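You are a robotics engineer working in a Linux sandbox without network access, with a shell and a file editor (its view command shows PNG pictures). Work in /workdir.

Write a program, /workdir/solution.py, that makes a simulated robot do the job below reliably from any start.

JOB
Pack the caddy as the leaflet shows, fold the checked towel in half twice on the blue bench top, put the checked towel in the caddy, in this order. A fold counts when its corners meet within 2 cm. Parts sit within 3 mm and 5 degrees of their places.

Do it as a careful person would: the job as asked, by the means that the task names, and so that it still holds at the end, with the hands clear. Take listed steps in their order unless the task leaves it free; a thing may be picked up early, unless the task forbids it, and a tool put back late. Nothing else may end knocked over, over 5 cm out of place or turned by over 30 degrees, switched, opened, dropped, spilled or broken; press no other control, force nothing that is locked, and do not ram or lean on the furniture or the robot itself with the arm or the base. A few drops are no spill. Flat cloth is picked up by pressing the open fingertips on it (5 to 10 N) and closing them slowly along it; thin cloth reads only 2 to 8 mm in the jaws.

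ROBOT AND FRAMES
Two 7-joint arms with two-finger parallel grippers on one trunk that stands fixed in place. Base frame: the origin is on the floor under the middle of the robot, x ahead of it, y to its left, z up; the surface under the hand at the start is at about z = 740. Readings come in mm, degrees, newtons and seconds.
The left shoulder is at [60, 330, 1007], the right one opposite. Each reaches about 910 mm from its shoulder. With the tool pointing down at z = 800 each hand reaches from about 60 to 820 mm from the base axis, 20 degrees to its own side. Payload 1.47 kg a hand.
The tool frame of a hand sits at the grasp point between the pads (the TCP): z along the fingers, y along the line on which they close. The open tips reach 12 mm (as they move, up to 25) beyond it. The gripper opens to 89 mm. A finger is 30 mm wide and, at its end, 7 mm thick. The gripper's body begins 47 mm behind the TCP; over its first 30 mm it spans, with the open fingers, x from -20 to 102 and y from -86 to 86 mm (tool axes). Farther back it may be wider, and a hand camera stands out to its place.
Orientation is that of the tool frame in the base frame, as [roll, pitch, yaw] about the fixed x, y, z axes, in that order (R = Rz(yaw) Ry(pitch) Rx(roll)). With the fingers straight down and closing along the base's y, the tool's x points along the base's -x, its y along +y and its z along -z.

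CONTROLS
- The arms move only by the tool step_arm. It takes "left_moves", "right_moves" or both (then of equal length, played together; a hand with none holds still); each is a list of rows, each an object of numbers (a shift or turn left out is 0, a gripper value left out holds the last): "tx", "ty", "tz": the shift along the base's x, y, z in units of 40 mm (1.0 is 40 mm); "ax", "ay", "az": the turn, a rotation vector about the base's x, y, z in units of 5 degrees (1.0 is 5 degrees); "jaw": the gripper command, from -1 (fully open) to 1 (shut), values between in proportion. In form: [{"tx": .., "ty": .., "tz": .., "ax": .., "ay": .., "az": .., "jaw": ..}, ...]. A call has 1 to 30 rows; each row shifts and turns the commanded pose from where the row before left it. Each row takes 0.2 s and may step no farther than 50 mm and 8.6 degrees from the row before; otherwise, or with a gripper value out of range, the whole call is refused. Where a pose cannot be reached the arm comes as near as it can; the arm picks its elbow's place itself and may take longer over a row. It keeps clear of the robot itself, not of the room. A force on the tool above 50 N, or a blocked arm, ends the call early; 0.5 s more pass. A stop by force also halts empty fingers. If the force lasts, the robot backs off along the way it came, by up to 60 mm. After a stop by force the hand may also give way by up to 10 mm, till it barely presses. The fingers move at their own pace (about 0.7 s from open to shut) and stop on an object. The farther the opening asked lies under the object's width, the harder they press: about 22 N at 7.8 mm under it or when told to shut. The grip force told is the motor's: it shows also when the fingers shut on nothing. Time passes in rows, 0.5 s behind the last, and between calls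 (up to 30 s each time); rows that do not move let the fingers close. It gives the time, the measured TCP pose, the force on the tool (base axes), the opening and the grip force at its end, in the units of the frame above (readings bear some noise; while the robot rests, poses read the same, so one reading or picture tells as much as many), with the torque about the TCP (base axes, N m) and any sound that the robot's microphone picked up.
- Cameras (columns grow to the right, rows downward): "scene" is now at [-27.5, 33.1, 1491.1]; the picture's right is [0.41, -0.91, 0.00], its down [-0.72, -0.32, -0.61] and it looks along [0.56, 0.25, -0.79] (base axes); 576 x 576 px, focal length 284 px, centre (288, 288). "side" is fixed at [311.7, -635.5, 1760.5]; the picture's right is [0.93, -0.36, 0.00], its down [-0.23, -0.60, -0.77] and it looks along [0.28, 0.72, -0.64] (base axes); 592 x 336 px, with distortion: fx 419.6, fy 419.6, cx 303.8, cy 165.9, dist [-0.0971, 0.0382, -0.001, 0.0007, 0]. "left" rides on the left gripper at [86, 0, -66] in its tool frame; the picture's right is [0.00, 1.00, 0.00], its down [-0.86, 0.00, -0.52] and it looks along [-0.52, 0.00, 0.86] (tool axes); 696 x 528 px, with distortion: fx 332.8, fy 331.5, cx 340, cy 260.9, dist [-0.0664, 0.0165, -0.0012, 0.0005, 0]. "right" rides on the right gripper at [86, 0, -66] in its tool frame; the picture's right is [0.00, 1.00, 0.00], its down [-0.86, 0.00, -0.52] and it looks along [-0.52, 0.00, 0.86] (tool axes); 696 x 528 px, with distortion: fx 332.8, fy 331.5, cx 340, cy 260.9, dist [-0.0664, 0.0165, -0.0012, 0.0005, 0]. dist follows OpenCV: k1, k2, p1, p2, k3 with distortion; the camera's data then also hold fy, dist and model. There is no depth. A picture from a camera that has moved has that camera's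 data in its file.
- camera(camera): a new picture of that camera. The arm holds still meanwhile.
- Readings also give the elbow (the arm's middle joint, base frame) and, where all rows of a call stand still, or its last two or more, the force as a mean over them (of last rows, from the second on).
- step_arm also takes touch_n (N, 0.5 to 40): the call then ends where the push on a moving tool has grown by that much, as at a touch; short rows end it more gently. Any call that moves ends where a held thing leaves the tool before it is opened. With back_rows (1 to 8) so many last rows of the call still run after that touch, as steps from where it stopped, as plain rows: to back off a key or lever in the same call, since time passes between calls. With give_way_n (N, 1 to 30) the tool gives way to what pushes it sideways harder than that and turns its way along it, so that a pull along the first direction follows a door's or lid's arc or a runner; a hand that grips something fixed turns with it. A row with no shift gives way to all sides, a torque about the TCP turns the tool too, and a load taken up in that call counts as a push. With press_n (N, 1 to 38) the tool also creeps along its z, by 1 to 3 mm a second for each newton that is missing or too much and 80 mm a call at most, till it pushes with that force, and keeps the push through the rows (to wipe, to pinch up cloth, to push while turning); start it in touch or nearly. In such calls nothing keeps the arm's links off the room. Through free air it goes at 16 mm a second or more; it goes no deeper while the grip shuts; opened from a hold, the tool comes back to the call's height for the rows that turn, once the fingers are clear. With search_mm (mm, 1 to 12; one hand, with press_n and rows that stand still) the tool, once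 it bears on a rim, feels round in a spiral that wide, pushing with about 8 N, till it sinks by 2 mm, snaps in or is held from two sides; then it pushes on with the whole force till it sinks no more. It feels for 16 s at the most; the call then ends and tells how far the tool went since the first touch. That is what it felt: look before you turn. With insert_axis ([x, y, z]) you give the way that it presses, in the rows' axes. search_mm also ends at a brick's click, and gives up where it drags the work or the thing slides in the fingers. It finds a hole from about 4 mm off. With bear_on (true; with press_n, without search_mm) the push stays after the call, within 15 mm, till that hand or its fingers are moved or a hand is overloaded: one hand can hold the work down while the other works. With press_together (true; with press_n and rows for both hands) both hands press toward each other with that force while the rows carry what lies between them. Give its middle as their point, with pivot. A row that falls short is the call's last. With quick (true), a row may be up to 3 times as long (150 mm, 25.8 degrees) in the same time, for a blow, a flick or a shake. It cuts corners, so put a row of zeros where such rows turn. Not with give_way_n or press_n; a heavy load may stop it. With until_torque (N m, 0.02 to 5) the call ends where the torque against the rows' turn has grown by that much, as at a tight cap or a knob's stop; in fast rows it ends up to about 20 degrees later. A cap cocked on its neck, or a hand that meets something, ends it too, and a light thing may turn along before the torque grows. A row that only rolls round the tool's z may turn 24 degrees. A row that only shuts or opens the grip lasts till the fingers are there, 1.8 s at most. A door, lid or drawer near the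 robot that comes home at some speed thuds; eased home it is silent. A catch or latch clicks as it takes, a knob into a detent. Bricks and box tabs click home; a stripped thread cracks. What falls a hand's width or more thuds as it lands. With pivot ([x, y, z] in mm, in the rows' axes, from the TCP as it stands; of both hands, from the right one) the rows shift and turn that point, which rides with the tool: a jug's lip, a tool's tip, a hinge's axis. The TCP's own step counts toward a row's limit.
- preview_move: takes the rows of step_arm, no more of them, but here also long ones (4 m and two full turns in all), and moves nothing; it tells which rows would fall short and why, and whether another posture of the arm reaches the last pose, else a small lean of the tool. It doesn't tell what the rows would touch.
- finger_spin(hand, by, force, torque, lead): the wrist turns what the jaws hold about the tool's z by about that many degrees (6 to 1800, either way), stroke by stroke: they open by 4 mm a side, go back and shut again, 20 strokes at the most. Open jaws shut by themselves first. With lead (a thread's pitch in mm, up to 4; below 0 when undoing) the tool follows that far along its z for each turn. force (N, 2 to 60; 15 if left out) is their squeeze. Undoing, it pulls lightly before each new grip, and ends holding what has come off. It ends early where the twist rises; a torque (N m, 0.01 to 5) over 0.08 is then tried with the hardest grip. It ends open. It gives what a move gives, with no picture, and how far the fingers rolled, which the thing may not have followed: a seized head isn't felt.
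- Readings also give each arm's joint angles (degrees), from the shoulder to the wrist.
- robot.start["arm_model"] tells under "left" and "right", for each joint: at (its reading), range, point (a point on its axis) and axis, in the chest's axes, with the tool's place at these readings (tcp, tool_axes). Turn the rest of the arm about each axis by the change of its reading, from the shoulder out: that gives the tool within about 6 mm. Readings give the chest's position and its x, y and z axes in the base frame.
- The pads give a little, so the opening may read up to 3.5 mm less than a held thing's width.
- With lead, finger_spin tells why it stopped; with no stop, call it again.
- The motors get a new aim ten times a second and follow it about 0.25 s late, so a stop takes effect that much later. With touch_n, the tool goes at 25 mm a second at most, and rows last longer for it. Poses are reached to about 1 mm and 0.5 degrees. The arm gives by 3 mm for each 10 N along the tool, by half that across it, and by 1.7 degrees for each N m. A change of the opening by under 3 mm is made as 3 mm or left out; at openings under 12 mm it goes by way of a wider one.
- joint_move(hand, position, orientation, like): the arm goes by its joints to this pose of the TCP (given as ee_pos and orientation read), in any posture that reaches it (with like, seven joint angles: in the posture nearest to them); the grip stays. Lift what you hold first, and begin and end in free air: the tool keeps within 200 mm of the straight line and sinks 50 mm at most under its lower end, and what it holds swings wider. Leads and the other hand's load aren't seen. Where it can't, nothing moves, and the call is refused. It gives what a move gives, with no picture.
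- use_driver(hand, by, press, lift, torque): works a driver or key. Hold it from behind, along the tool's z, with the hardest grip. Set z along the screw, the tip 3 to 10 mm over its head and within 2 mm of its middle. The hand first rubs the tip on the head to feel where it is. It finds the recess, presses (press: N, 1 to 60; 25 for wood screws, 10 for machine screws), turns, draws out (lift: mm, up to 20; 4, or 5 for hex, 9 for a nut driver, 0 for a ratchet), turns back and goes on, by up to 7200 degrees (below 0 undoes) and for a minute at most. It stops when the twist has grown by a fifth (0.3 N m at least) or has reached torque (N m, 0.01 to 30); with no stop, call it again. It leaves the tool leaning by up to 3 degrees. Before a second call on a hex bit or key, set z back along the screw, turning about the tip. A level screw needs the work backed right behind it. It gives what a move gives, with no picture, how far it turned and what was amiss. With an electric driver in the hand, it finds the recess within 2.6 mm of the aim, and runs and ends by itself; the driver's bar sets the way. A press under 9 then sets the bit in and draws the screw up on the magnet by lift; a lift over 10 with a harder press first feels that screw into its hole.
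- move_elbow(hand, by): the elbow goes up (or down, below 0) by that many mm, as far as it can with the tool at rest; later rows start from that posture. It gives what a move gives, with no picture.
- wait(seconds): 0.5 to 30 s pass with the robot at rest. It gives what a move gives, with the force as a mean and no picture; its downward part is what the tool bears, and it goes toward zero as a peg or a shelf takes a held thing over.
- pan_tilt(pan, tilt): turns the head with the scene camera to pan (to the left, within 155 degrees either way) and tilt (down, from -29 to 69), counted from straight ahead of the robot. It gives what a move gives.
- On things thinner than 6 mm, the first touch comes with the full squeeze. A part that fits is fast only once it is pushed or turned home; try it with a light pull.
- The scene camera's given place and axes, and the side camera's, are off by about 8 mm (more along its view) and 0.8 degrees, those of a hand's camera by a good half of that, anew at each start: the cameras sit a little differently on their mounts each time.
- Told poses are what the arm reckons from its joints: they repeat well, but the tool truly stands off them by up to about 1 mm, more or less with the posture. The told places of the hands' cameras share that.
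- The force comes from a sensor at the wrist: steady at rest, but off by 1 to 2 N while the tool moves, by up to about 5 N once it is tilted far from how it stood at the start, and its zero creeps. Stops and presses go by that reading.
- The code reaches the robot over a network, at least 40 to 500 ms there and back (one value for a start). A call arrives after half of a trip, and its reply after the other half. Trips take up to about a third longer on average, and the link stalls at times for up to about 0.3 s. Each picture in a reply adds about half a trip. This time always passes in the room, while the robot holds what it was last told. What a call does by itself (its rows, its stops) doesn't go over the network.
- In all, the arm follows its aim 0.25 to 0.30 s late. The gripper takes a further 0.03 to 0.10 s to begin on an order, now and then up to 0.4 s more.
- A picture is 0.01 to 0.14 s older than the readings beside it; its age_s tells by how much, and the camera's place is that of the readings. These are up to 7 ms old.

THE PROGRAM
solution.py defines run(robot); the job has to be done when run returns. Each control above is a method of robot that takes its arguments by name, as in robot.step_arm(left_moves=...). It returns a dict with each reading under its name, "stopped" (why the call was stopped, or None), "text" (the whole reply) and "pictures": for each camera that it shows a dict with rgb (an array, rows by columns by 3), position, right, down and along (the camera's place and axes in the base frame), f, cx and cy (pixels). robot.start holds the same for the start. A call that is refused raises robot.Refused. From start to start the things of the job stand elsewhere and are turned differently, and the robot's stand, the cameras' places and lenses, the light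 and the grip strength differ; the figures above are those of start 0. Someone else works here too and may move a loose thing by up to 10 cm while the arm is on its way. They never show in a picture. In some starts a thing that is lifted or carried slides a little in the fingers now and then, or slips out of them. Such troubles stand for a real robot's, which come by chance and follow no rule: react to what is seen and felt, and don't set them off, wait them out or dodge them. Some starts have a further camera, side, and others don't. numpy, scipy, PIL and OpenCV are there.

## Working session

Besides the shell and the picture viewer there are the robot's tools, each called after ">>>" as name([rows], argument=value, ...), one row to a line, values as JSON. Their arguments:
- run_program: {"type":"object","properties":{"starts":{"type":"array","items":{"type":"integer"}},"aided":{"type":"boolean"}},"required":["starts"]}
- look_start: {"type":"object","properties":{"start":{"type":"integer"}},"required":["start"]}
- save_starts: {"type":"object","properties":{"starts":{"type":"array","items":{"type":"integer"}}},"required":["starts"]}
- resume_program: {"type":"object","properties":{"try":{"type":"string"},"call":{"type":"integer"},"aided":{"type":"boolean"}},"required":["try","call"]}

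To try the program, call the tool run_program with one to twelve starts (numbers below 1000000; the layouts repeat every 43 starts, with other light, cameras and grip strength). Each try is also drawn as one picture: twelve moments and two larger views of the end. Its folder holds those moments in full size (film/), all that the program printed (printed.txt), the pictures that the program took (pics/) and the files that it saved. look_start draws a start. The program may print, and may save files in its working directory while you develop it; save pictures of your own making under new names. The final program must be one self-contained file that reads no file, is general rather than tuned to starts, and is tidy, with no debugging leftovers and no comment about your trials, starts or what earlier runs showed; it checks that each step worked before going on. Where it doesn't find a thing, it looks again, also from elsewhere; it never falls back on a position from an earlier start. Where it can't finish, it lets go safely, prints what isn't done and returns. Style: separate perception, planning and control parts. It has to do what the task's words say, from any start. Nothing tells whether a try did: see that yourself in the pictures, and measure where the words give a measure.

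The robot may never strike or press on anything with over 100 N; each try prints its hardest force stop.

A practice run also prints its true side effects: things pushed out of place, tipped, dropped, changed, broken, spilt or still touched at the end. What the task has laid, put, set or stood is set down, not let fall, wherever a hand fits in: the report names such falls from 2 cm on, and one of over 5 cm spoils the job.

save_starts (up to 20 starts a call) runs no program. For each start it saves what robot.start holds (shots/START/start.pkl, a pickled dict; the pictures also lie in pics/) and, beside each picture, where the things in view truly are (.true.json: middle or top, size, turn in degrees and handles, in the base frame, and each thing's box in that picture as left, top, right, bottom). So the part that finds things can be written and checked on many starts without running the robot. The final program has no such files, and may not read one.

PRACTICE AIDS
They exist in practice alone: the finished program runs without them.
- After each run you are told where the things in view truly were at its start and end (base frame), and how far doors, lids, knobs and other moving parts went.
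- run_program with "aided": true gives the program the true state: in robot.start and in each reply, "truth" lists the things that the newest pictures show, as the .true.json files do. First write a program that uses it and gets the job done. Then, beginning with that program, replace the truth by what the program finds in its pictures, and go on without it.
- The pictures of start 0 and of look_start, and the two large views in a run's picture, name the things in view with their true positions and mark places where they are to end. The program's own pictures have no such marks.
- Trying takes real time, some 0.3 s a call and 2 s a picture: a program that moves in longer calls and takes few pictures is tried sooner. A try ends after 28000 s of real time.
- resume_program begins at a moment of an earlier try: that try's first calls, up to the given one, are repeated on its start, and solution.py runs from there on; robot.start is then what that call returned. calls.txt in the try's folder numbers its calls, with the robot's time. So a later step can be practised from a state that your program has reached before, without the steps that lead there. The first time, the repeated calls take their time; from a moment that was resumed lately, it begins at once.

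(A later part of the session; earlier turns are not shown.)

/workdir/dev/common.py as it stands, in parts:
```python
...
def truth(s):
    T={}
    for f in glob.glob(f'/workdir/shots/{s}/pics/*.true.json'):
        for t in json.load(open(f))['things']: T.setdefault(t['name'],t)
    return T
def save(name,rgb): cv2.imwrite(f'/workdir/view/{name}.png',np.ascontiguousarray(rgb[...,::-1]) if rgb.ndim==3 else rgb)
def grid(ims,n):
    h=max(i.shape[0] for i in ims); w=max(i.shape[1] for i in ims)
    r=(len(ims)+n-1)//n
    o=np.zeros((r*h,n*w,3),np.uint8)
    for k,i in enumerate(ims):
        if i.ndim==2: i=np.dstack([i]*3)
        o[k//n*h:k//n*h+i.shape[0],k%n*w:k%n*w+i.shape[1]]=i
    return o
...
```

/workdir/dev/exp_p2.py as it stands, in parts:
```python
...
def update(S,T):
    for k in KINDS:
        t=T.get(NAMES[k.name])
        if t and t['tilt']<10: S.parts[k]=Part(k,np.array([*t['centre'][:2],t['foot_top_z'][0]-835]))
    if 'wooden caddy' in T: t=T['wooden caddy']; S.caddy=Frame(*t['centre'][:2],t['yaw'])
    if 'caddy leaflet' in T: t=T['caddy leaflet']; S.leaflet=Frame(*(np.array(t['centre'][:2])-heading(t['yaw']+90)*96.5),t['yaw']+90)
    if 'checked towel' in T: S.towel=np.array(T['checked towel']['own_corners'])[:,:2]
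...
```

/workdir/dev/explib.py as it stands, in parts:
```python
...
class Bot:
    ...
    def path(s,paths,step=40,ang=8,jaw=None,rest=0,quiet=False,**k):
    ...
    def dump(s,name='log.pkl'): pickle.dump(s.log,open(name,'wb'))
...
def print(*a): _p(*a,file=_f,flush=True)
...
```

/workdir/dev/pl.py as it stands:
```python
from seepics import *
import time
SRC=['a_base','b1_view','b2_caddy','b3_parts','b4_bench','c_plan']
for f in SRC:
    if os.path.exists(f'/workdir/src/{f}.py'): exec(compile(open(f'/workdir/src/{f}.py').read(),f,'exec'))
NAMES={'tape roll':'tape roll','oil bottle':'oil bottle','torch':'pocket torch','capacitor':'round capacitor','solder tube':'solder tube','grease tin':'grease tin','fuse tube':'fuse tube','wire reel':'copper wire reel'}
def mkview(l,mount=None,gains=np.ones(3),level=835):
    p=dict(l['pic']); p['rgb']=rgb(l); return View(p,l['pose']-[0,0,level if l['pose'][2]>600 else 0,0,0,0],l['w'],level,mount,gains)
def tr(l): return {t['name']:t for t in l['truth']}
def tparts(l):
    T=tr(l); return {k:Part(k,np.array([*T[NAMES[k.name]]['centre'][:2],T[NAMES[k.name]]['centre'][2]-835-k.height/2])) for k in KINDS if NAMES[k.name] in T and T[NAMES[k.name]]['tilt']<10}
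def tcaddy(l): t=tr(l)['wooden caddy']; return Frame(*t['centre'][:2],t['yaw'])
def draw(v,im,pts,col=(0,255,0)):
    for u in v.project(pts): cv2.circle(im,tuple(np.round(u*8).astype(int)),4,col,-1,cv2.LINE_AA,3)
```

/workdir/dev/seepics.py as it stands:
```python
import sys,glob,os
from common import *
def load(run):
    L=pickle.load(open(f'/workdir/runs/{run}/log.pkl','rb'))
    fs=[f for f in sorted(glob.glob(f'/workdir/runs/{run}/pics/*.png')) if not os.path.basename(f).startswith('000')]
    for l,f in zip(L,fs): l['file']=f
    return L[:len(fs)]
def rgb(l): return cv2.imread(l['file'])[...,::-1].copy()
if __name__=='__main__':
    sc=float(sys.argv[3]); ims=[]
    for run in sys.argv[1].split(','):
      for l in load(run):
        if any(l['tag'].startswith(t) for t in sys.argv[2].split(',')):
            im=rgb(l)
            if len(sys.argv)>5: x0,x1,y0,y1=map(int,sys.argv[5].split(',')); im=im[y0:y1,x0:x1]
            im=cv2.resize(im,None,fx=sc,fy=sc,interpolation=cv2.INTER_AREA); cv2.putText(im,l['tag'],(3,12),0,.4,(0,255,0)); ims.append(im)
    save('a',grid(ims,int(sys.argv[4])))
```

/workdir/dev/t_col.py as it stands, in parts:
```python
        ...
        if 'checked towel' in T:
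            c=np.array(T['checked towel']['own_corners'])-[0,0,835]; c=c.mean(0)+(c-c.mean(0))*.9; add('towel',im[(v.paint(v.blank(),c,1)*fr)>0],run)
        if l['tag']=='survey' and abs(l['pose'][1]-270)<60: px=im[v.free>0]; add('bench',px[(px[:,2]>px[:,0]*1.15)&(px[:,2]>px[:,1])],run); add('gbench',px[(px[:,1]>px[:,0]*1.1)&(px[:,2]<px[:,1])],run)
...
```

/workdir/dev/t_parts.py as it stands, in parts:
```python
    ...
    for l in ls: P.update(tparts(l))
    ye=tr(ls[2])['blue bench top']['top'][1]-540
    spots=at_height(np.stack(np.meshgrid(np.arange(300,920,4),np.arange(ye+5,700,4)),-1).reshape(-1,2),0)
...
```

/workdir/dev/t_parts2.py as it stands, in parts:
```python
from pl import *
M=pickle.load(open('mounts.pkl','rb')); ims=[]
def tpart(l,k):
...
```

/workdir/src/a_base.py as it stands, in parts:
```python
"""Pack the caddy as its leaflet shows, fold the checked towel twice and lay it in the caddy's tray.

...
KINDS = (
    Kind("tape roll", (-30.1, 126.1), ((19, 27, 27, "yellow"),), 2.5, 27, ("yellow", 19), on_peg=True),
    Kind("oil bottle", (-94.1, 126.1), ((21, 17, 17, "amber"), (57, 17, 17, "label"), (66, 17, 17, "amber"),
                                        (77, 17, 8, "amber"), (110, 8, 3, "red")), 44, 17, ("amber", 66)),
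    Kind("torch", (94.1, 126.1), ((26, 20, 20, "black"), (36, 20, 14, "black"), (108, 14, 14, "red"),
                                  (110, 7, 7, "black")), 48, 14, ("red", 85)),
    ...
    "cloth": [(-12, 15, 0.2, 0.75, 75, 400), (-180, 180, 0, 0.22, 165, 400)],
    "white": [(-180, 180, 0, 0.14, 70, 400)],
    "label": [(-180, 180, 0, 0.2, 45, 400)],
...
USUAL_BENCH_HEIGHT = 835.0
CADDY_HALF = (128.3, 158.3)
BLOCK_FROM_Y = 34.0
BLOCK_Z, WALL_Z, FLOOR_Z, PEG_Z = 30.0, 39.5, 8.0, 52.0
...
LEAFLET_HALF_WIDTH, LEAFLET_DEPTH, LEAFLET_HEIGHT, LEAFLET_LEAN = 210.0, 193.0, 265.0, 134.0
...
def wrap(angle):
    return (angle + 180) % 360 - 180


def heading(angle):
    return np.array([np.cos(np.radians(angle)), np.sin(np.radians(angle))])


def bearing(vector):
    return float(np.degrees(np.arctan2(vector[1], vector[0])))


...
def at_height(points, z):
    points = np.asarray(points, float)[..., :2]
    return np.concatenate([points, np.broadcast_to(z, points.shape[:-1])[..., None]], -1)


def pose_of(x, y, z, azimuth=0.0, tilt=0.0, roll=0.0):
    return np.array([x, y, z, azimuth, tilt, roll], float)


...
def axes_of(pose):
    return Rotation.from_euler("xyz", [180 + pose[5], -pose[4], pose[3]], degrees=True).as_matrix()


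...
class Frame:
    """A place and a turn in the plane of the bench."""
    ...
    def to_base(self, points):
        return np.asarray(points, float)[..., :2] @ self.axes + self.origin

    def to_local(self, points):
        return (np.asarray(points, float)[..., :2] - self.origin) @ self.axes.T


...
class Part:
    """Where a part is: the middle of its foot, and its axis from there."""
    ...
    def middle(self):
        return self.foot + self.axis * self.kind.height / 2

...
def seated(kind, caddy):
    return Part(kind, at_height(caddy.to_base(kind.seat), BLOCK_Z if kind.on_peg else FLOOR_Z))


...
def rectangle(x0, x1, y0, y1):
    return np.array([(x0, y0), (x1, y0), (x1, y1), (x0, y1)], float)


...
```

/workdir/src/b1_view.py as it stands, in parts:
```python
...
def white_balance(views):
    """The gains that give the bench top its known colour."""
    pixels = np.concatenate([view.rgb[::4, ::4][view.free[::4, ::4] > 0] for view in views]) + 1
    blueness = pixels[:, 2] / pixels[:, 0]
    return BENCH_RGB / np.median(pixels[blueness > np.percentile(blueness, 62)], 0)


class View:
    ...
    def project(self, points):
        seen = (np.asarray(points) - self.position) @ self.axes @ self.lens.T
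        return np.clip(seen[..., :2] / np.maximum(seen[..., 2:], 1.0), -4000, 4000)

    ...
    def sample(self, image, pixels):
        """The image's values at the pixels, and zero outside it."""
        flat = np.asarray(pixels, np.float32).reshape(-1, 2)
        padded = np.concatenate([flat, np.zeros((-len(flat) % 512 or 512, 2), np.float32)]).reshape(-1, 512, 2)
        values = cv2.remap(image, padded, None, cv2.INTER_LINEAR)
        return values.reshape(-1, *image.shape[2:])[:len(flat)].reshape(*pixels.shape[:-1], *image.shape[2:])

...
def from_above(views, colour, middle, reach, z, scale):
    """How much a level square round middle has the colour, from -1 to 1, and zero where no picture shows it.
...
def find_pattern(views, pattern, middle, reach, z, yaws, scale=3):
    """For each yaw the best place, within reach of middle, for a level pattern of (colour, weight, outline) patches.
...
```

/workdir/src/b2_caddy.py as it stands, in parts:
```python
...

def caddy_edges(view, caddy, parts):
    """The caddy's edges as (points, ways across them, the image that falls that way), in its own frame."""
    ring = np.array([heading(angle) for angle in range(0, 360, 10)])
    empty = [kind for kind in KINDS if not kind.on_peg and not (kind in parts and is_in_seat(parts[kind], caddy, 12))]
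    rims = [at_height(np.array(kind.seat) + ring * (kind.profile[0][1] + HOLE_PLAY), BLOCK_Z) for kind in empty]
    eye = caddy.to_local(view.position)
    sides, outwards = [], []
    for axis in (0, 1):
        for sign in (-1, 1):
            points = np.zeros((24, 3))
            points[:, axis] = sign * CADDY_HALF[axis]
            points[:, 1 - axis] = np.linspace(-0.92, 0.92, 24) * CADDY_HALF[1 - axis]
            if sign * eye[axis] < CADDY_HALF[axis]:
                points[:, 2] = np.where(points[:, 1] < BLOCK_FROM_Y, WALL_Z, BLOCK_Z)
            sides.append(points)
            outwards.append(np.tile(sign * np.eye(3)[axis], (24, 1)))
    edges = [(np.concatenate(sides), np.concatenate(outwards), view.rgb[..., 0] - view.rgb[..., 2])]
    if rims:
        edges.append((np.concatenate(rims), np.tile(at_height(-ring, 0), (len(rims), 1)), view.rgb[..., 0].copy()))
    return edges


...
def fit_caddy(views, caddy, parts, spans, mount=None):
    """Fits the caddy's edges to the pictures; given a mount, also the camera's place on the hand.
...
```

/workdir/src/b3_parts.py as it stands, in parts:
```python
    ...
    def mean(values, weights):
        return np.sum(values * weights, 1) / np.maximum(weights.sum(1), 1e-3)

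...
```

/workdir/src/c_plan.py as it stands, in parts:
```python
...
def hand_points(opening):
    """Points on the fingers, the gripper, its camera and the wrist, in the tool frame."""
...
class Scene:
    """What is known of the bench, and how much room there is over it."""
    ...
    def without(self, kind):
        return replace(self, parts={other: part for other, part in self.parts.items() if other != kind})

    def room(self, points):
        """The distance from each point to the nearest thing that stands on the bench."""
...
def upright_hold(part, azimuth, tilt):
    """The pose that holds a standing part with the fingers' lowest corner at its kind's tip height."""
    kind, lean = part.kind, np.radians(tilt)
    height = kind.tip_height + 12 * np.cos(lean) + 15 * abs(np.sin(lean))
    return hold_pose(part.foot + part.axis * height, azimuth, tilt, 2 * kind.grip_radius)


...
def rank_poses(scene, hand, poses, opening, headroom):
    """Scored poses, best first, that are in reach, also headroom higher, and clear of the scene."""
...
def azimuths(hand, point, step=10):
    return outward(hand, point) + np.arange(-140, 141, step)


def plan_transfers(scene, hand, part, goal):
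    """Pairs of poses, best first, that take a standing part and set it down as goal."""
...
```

View /workdir/view/a.png

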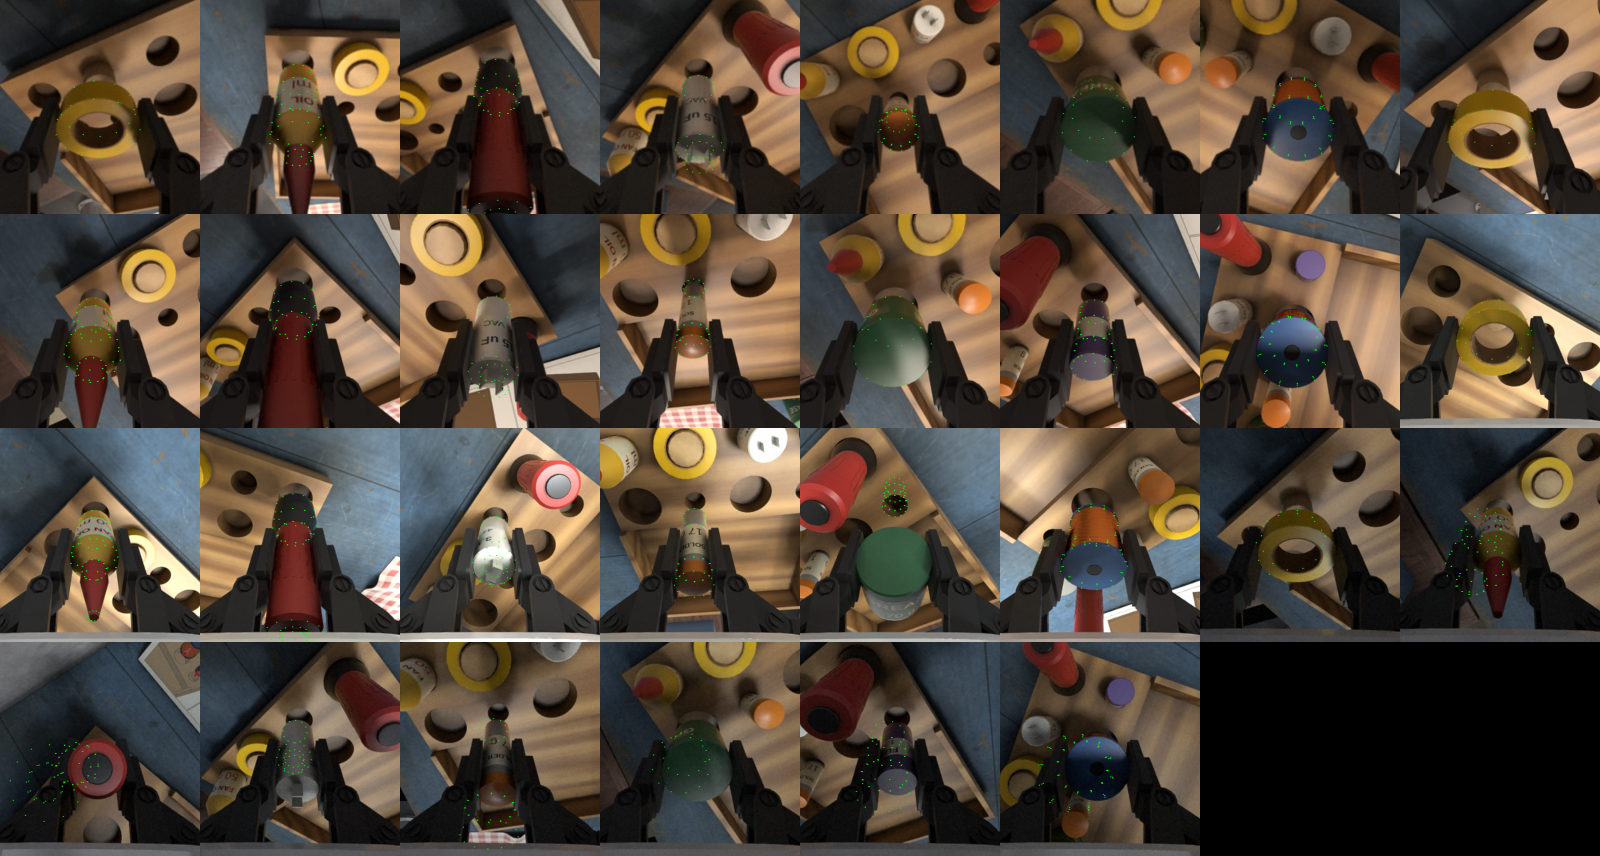

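```bash
cd /workdir; cat > src/b4_bench.py <<'EOF'
# ======================================================================================
# Perception: the bench, the leaflet and the towel
# ======================================================================================

def find_bench_corner(views):
    """The score and the place of the bench's near right corner."""
    pattern = [("bench", 1, rectangle(-199, -189, -300, 300)), ("bench", -1, rectangle(-215, -201, -300, 300)),
               ("bench", 1, rectangle(-200, 300, -299, -289)), ("bench", -1, rectangle(-200, 300, -315, -301))]
    score, frame = find_pattern(views, pattern, WORK_MIDDLE - (120, 90), 170, 0, [0], scale=1.5)[0]
    return score, frame.to_base((-200, -300))


def find_leaflet(views):
    """The score and the frame of the leaflet: the middle of its front edge, with x pointing to its back."""
    half = LEAFLET_HALF_WIDTH
    pattern = [("white", 2, rectangle(2, 14, -half, half)), ("white", -2, rectangle(-20, -3, -half, half))]
    for side in (-1, 1):
        pattern += [("white", 0.5, rectangle(2, 14, side * (half - 40), side * (half - 3))),
                    ("white", -0.5, rectangle(-4, 8, side * (half + 8), side * (half + 45)))]
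    return find_pattern(views, pattern, WORK_MIDDLE + (200, 380), 300, 0, range(-30, 31, 2))[0]


def find_towel(views, middle, reach, z, scale=1.5):
    """Points on the outline of the checked cloth, if there is any within reach of middle."""
    def disc(diameter):
        return cv2.getStructuringElement(cv2.MORPH_ELLIPSE, (int(diameter / scale) | 1,) * 2)

    cloth, red = ((from_above(views, colour, middle, reach, z, scale) > 0).astype(np.uint8) for colour in ("cloth", "check"))
    cloth = cv2.morphologyEx(cloth & cv2.dilate(red, disc(60)), cv2.MORPH_CLOSE, disc(7))
    count, patches = cv2.connectedComponents(cv2.morphologyEx(cloth, cv2.MORPH_OPEN, disc(5)))
    reds = np.bincount(patches[(red > 0) & (patches > 0)], minlength=count) * scale ** 2
    if reds.max() < 2000:
        return None
    outline = max(cv2.findContours((patches == reds.argmax()).astype(np.uint8), cv2.RETR_EXTERNAL, cv2.CHAIN_APPROX_NONE)[0], key=len)
    return (outline[:, 0, ::-1] - len(patches) // 2) * scale + middle[:2]


@dataclass(frozen=True)
class Cloth:
    """The smallest rectangle round the towel, and the towel's corners, from (-x, -y) round to (-x, +y)."""
    frame: Frame
    size: np.ndarray
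    corners: np.ndarray

    @staticmethod
    def around(outline, yaw):
        """The rectangle's x is the side that points most nearly along yaw."""
        box = cv2.boxPoints(cv2.minAreaRect(outline.astype(np.float32)))
        frame = Frame(*box.mean(0), yaw + (bearing(box[1] - box[0]) - yaw + 45) % 90 - 45)
        local = frame.to_local(outline)
        return Cloth(frame, np.ptp(local, axis=0), outline[np.argmax(local @ rectangle(-1, 1, -1, 1).T, 0)])
EOF
python - <<'EOF'
s=open('src/a_base.py').read()
s=s.replace('''    "white":''','''    "check": [(-12, 12, 0.4, 0.72, 75, 400)],
    "white":''')
s=s.replace("CADDY_HALF = (","WORK_MIDDLE = np.array([550.0, 270.0])\nCADDY_HALF = (")
open('src/a_base.py','w').write(s)
s=open('src/b2_caddy.py').read()
s=s.replace('''def caddy_edges(''','''def outline_caddy(views, middle, reach, yaws):
    """The score and the rough frame of the caddy, from its wooden outline, which looks the same half a turn on."""
    x, y = CADDY_HALF
    pattern = [("wood", 2, rectangle(-x, x, -y, y))]
    for side in (-1, 1):
        for weight, width in ((1, -15), (-1, 15)):
            pattern += [("wood", weight, rectangle(side * x, side * (x + width), -y, y)),
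                        ("wood", weight, rectangle(-x, x, side * y, side * (y + width)))]
    return find_pattern(views, pattern, middle, reach, BLOCK_Z, yaws)[0]


def caddy_edges(''')
open('src/b2_caddy.py','w').write(s)
EOF
cat > dev/t_bench.py <<'EOF'
from pl import *
M=pickle.load(open('mounts.pkl','rb')); ims=[]
A=[]
for s in range(43):
    T=truth(s)
    if 'caddy leaflet' in T: t=T['caddy leaflet']; A.append([*(np.array(t['centre'][:2])-heading(t['yaw']+90)*96.5),wrap(t['yaw']+90)])
print(np.min(A,0),np.max(A,0))
for run in sorted(M):
    if run[:3]=='021': continue
    L=load(run); ls=[l for l in L if l['tag']=='survey']; v0=[mkview(l) for l in ls]; g=white_balance(v0); T={}
    for l in ls: T.update(tr(l))
    v0=[mkview(l,None,g) for l in ls]; vs=[mkview(l,M[run],g) for l in ls]; t0=time.time()
    sc,c=outline_caddy(v0,WORK_MIDDLE+(-100,380),280,range(0,180,3)); ct=tcaddy(ls[0])
    q=[fit_caddy(v0[:1],replace(c,yaw=c.yaw+a),{},(20,14,10,6,4),np.zeros(6)) for a in (0,180)]
    b=max(q,key=lambda r:r[3])[0]
    sl,f=find_leaflet(v0); t=T['caddy leaflet']; ft=np.array(t['centre'][:2])-heading(t['yaw']+90)*96.5
    sb,k=find_bench_corner(vs); kt=np.array(T['blue bench top']['top'][:2])-(405,540)
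    o=find_towel(vs,WORK_MIDDLE,420,1); C=Cloth.around(o,0); tc=np.array(T['checked towel']['own_corners'])[:,:2]
    print(run[4:],'cad %.2f'%sc,(c.origin-ct.origin).round(),'%.2f %.2f'%(q[0][3],q[1][3]),round(wrap(b.yaw-ct.yaw),1),'leaf %.2f'%sl,(f.origin-ft).round(),round(wrap(f.yaw-t['yaw']-90)),'corner %.2f'%sb,(k-kt).round(),'towel',C.size.round(),np.linalg.norm(C.corners-tc,axis=1).round(),'%.1f'%(time.time()-t0))
EOF
cd dev; python t_bench.py
```

```text
[574.97328875 500.68415722 -16.        ] [680.23824634 751.59900484  16.        ]
start11 cad 0.61 [ 1. -4.] 0.25 0.96 -0.0 leaf 0.77 [-4.  2.] 0 corner 0.48 [182.  -0.] towel [281. 358.] [ 2.  4.  4. 34.] 1.2Traceback (most recent call last):
  File "/workdir/dev/t_bench.py", line 16, in <module>
    sl,f=find_leaflet(v0); t=T['caddy leaflet']; ft=np.array(t['centre'][:2])-heading(t['yaw']+90)*96.5
                             ~^^^^^^^^^^^^^^^^^
KeyError: 'caddy leaflet'
```

```bash
cd /workdir; python - <<'EOF'
s=open('src/b4_bench.py').read()
s=s.replace('''               ("bench", 1, rectangle(-200, 300, -299, -289)), ("bench", -1, rectangle(-200, 300, -315, -301))]''','''               ("bench", 1, rectangle(-200, 300, -299, -289)), ("bench", -1, rectangle(-200, 300, -315, -301)),
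               ("bench", -1, rectangle(-260, -220, -300, 300)), ("cloth", -1, rectangle(-260, -220, -300, 300))]''')
s=s.replace("WORK_MIDDLE + (200, 380), 300, 0","WORK_MIDDLE + (80, 350), 260, 0")
open('src/b4_bench.py','w').write(s)
s=open('dev/t_bench.py').read()
s=s.replace("T={}\n","T=truth(run[9:])\n")
open('dev/t_bench.py','w').write(s)
EOF
cd dev; python t_bench.py
```

```text
[574.97328875 500.68415722 -16.        ] [680.23824634 751.59900484  16.        ]
start11 cad 0.61 [ 1. -4.] 0.25 0.96 -0.0 leaf 0.77 [-4.  2.] 0 corner 0.33 [182.  -0.] towel [281. 358.] [ 2.  4.  4. 34.] 1.4Traceback (most recent call last):
  File "/workdir/dev/t_bench.py", line 16, in <module>
    sl,f=find_leaflet(v0); t=T['caddy leaflet']; ft=np.array(t['centre'][:2])-heading(t['yaw']+90)*96.5
                             ~^^^^^^^^^^^^^^^^^
KeyError: 'caddy leaflet'
```

```bash
cd /workdir/dev; sed -i "s/t=T\['caddy leaflet'\]; ft/t=T.get('caddy leaflet',dict(centre=[0,0],yaw=0)); ft/" t_bench.py; cat >> t_bench.py <<'EOF'
    ims.append(((from_above(vs,'bench',WORK_MIDDLE,550,0,3)+1)*127).astype(np.uint8)[::-1,::-1])
save('a',grid(ims,4))
EOF
python t_bench.py
```

```text
[574.97328875 500.68415722 -16.        ] [680.23824634 751.59900484  16.        ]
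start11 cad 0.61 [ 1. -4.] 0.25 0.96 -0.0 leaf 0.77 [-4.  2.] 0 corner 0.33 [182.  -0.] towel [281. 358.] [ 2.  4.  4. 34.] 1.6
start19 cad 0.73 [ 0. -2.] 0.24 0.99 0.3 leaf 0.81 [732. 786.] -92 corner 0.70 [ 6. -2.] towel [282. 358.] [3. 3. 4. 3.] 1.7
start25 cad 0.64 [3. 0.] 0.30 1.00 -0.2 leaf 0.70 [1. 0.] 1 corner 0.45 [12. -3.] towel [280. 360.] [ 3.  3.  1. 25.] 1.6
start28 cad 0.68 [ 6. -4.] 1.00 0.24 0.3 leaf 0.65 [699. 926.] -90 corner 0.67 [ 7. -4.] towel [280. 360.] [4. 3. 2. 4.] 1.4
start38 cad 0.54 [-3.  4.] 0.18 0.99 0.3 leaf 0.78 [-3.  4.] 1 corner 0.36 [ 9. -1.] towel [274. 358.] [ 3.  4.  3. 36.] 1.4
start4 cad 0.74 [-2. -2.] 0.23 0.98 0.1 leaf 0.74 [660. 854.] -100 corner 0.67 [ 7. -3.] towel [280. 360.] [2. 2. 3. 3.] 1.4
start41 cad 0.45 [ 0. -2.] 0.19 0.97 -0.5 leaf 0.85 [744. 624.] -76 corner 0.35 [220.  -4.] towel [279. 358.] [2. 2. 5. 7.] 1.4
start9 cad 0.65 [-1.  5.] 0.25 0.99 0.5 leaf 0.78 [672. 638.] -100 corner 0.35 [210.  -2.] towel [306. 358.] [ 1.  2.  3. 33.] 1.7
```

View /workdir/view/a.png

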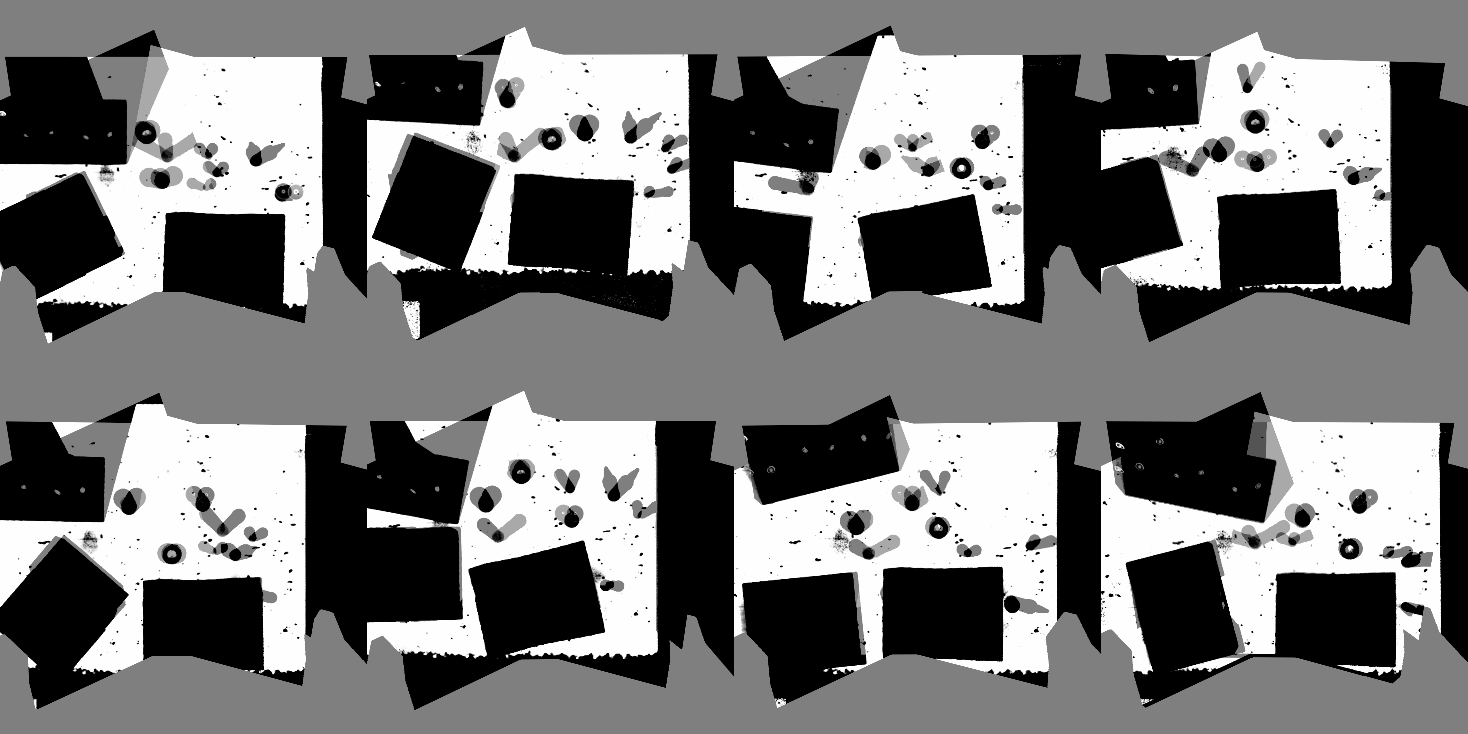

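```bash
cd /workdir/dev; cat > /tmp/e.py <<'EOF'
import sys; sys.path.insert(0,'/workdir/dev')
from pl import *
M=pickle.load(open('mounts.pkl','rb')); ims=[]
for run in ['022_start19','022_start28','022_start4','022_start11']:
    L=load(run); ls=[l for l in L if l['tag']=='survey']; g=white_balance([mkview(l) for l in ls]); T=truth(run[9:]); kt=np.array(T['blue bench top']['top'][:2])-(405,540)
    P=at_height(np.stack(np.meshgrid(np.arange(60,-100,-1.),np.arange(1100,-60,-1.),indexing='ij'),-1)+kt,0)
    vs=[mkview(l,M[run],g) for l in ls]; im=sum(v.sample(np.dstack([v.rgb*g*v.free[...,None],v.free]).astype(np.float32),v.project(P)) for v in vs); im=(im[...,:3]/np.maximum(im[...,3:],1)*1.3).clip(0,255).astype(np.uint8); im[60,::12]=255; ims.append(im)
save('a',cv2.resize(grid(ims,1),None,fx=1.3,fy=1.3))
EOF
python /tmp/e.py
```

```text
(no output)
```

View /workdir/view/a.png

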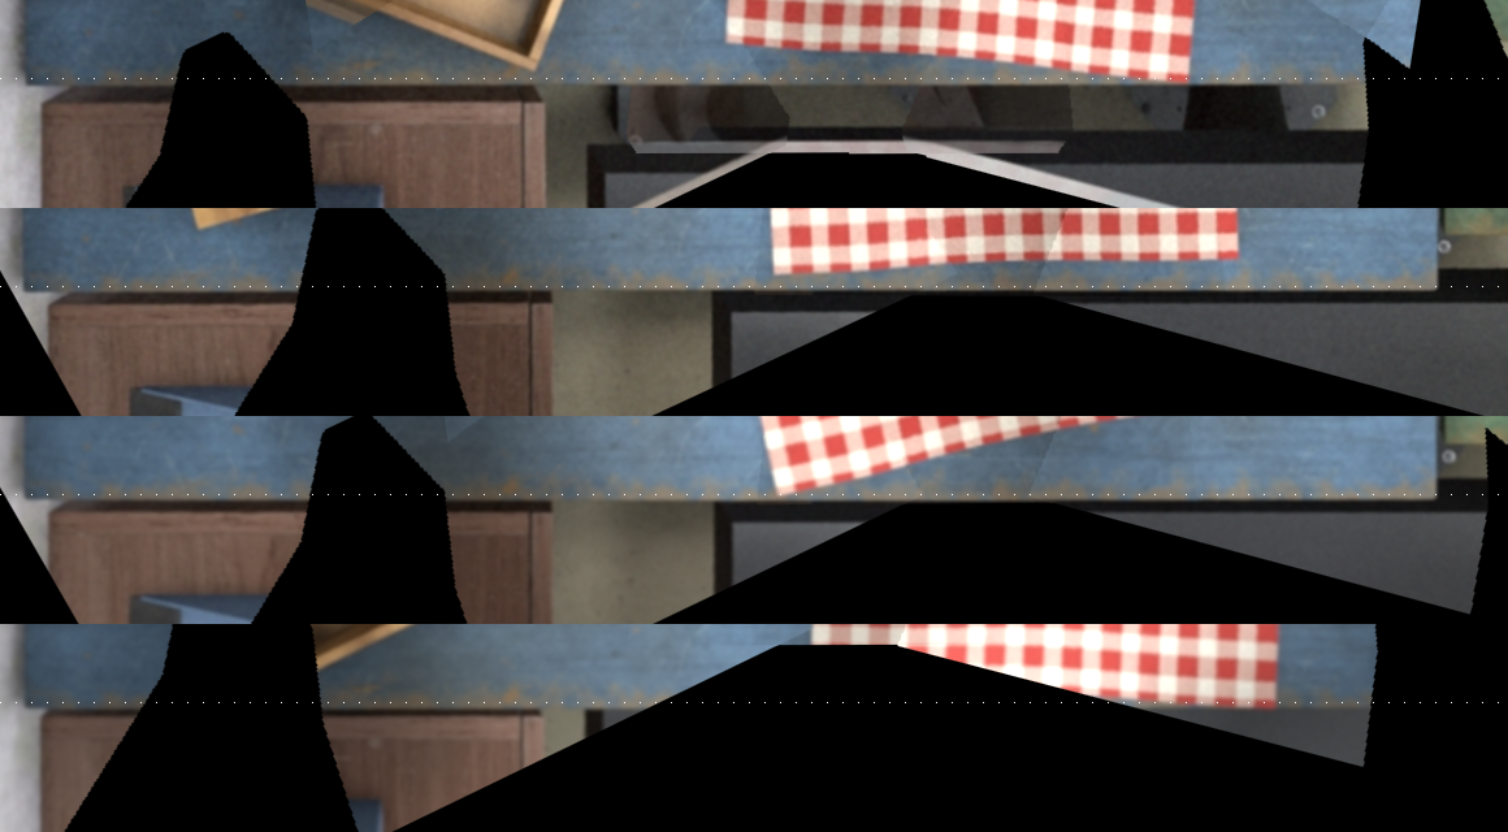

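```bash
cd /workdir/dev; cat t_plan.py | head -30; python - <<'EOF'
from pl import *
print(truth(11)['blue bench top'])
def scene_of(s):
    T={}
    for j in (s,s+43):
        try:
            for n,t in truth(j).items(): T.setdefault(n,t)
        except Exception: pass
    S=Scene()
    for k in KINDS:
        t=T.get(NAMES[k.name])
        if t: S.parts[k]=Part(k,np.array([*t['centre'][:2],0.]))
    if 'wooden caddy' in T: t=T['wooden caddy']; S.caddy=Frame(*t['centre'][:2],t['yaw'])
    if 'caddy leaflet' in T: t=T['caddy leaflet']; S.leaflet=Frame(*(np.array(t['centre'][:2])-heading(t['yaw']+90)*96.5),t['yaw']+90)
    S.towel=np.array(T['checked towel']['own_corners'])[:,:2]
    return S,np.array(T['blue bench top']['top'][:2])-(405,540)
D={s:scene_of(s) for s in range(43)}
pickle.dump({s:(dict(caddy=S.caddy and (S.caddy.x,S.caddy.y,S.caddy.yaw),leaflet=S.leaflet and (S.leaflet.x,S.leaflet.y,S.leaflet.yaw),towel=S.towel,parts={k.name:p.foot for k,p in S.parts.items()}),c) for s,(S,c) in D.items()},open('layouts.pkl','wb'))
out=[]
for s,(S,cor) in D.items():
    if not S.caddy: out.append((s,None)); continue
    c=S.towel; u=c[1]-c[0]+c[2]-c[3]; az=bearing(u); G=(c[2]+c[3])/2-heading(az+90)*25
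    P=Scene(S.caddy,S.leaflet,None,{k:seated(k,S.caddy) for k in KINDS})
    pts=hand_points(52); r=P.room(np.array([*G,24.5])+pts@axes_of(pose_of(0,0,0,az-90)).T).min()
    m2=np.array([cor[0]+175,cor[1]-22+357-25]); r2=min(P.room(np.array([m2[0]+d,m2[1],z+24.5])+pts@axes_of(pose_of(0,0,0,-90)).T).min() for d,z in [(75,135),(55,105),(-35,20),(-75,8),(-115,10)])
    out.append((s,int(r),int(r2),len(S.parts),S.leaflet is not None))
print(out)
S=D[11][0]; k=KINDS[0]
for o in KINDS[1:]: print(o.name,len(plan_transfers(S.without(o),'left',S.parts[k],seated(k,S.caddy))))
print(S.parts[k].foot,S.leaflet,[(t,len(rank_poses(S.without(k),'left',[upright_hold(S.parts[k],a,t) for a in azimuths('left',S.parts[k].foot)],72,90))) for t in (0,15,30,42,52,60)])
EOF
```

```text
import time,os
from common import *
os.chdir('/tmp'); exec(open('/workdir/solution.py').read())
for s in list(range(43)):
    S=Scene(); update(S,truth(s)); out=[]; t0=time.time()
    for k in KINDS:
        if k not in S.parts: out.append('?'); S.parts[k]=seated(k,S.caddy); continue
        g=seated(k,S.caddy); p=plan_transfers(S,'left',S.parts[k],g)
        if p:
            pick,place=p[0]; o=S.without(k)
            out.append('%d/%d/%d'%(pick[4],min(99,o.clearance([pick],hand_points(approach_opening(k)),1)[0]),o.clearance([place],hand_points(release_opening(k)),1)[0]))
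        else: out.append('NONE')
        S.parts[k]=g
    if s<8 or 'NONE' in out: print(s,*out,round(time.time()-t0,1))
{'name': 'blue bench top', 'top': [585.0, 395.0, 835.0], 'size': [1080.0, 810.0], 'yaw': -90.0}
[(0, 25, 185, 8, False), (1, 63, 200, 8, False), (2, 93, 200, 8, False), (3, 147, 200, 8, False), (4, 41, 200, 8, False), (5, 79, 200, 8, False), (6, 83, 200, 8, False), (7, 97, 200, 8, True), (8, 152, 200, 8, False), (9, 113, 200, 8, True), (10, 65, 200, 8, False), (11, 123, 200, 8, True), (12, 55, 200, 8, False), (13, 90, 200, 8, True), (14, 89, 200, 8, False), (15, 54, 200, 8, True), (16, 145, 200, 8, False), (17, 81, 200, 8, True), (18, 72, 198, 8, False), (19, 91, 200, 8, False), (20, 100, 200, 8, False), (21, 165, 200, 8, True), (22, 151, 200, 8, False), (23, 78, 200, 8, False), (24, 120, 200, 8, True), (25, 156, 200, 8, True), (26, 86, 200, 8, False), (27, 166, 200, 8, True), (28, 104, 200, 8, False), (29, 160, 200, 8, False), (30, 64, 192, 8, False), (31, 36, 200, 8, False), (32, 94, 200, 8, True), (33, 195, 200, 8, False), (34, 123, 200, 8, False), (35, 178, 200, 8, True), (36, 200, 200, 8, False), (37, 33, 200, 8, True), (38, 64, 200, 8, False), (39, 90, 200, 8, True), (40, 154, 200, 8, False), (41, 74, 200, 8, False), (42, 147, 200, 8, True)]
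oil bottle 0
torch 12
capacitor 0
solder tube 0
grease tin 0
fuse tube 0
wire reel 0
[698. 380.   0.] Frame(x=np.float64(609.5), y=np.float64(651.0), yaw=0.0) [(0, 0), (15, 0), (30, 0), (42, 0), (52, 0), (60, 0)]
```

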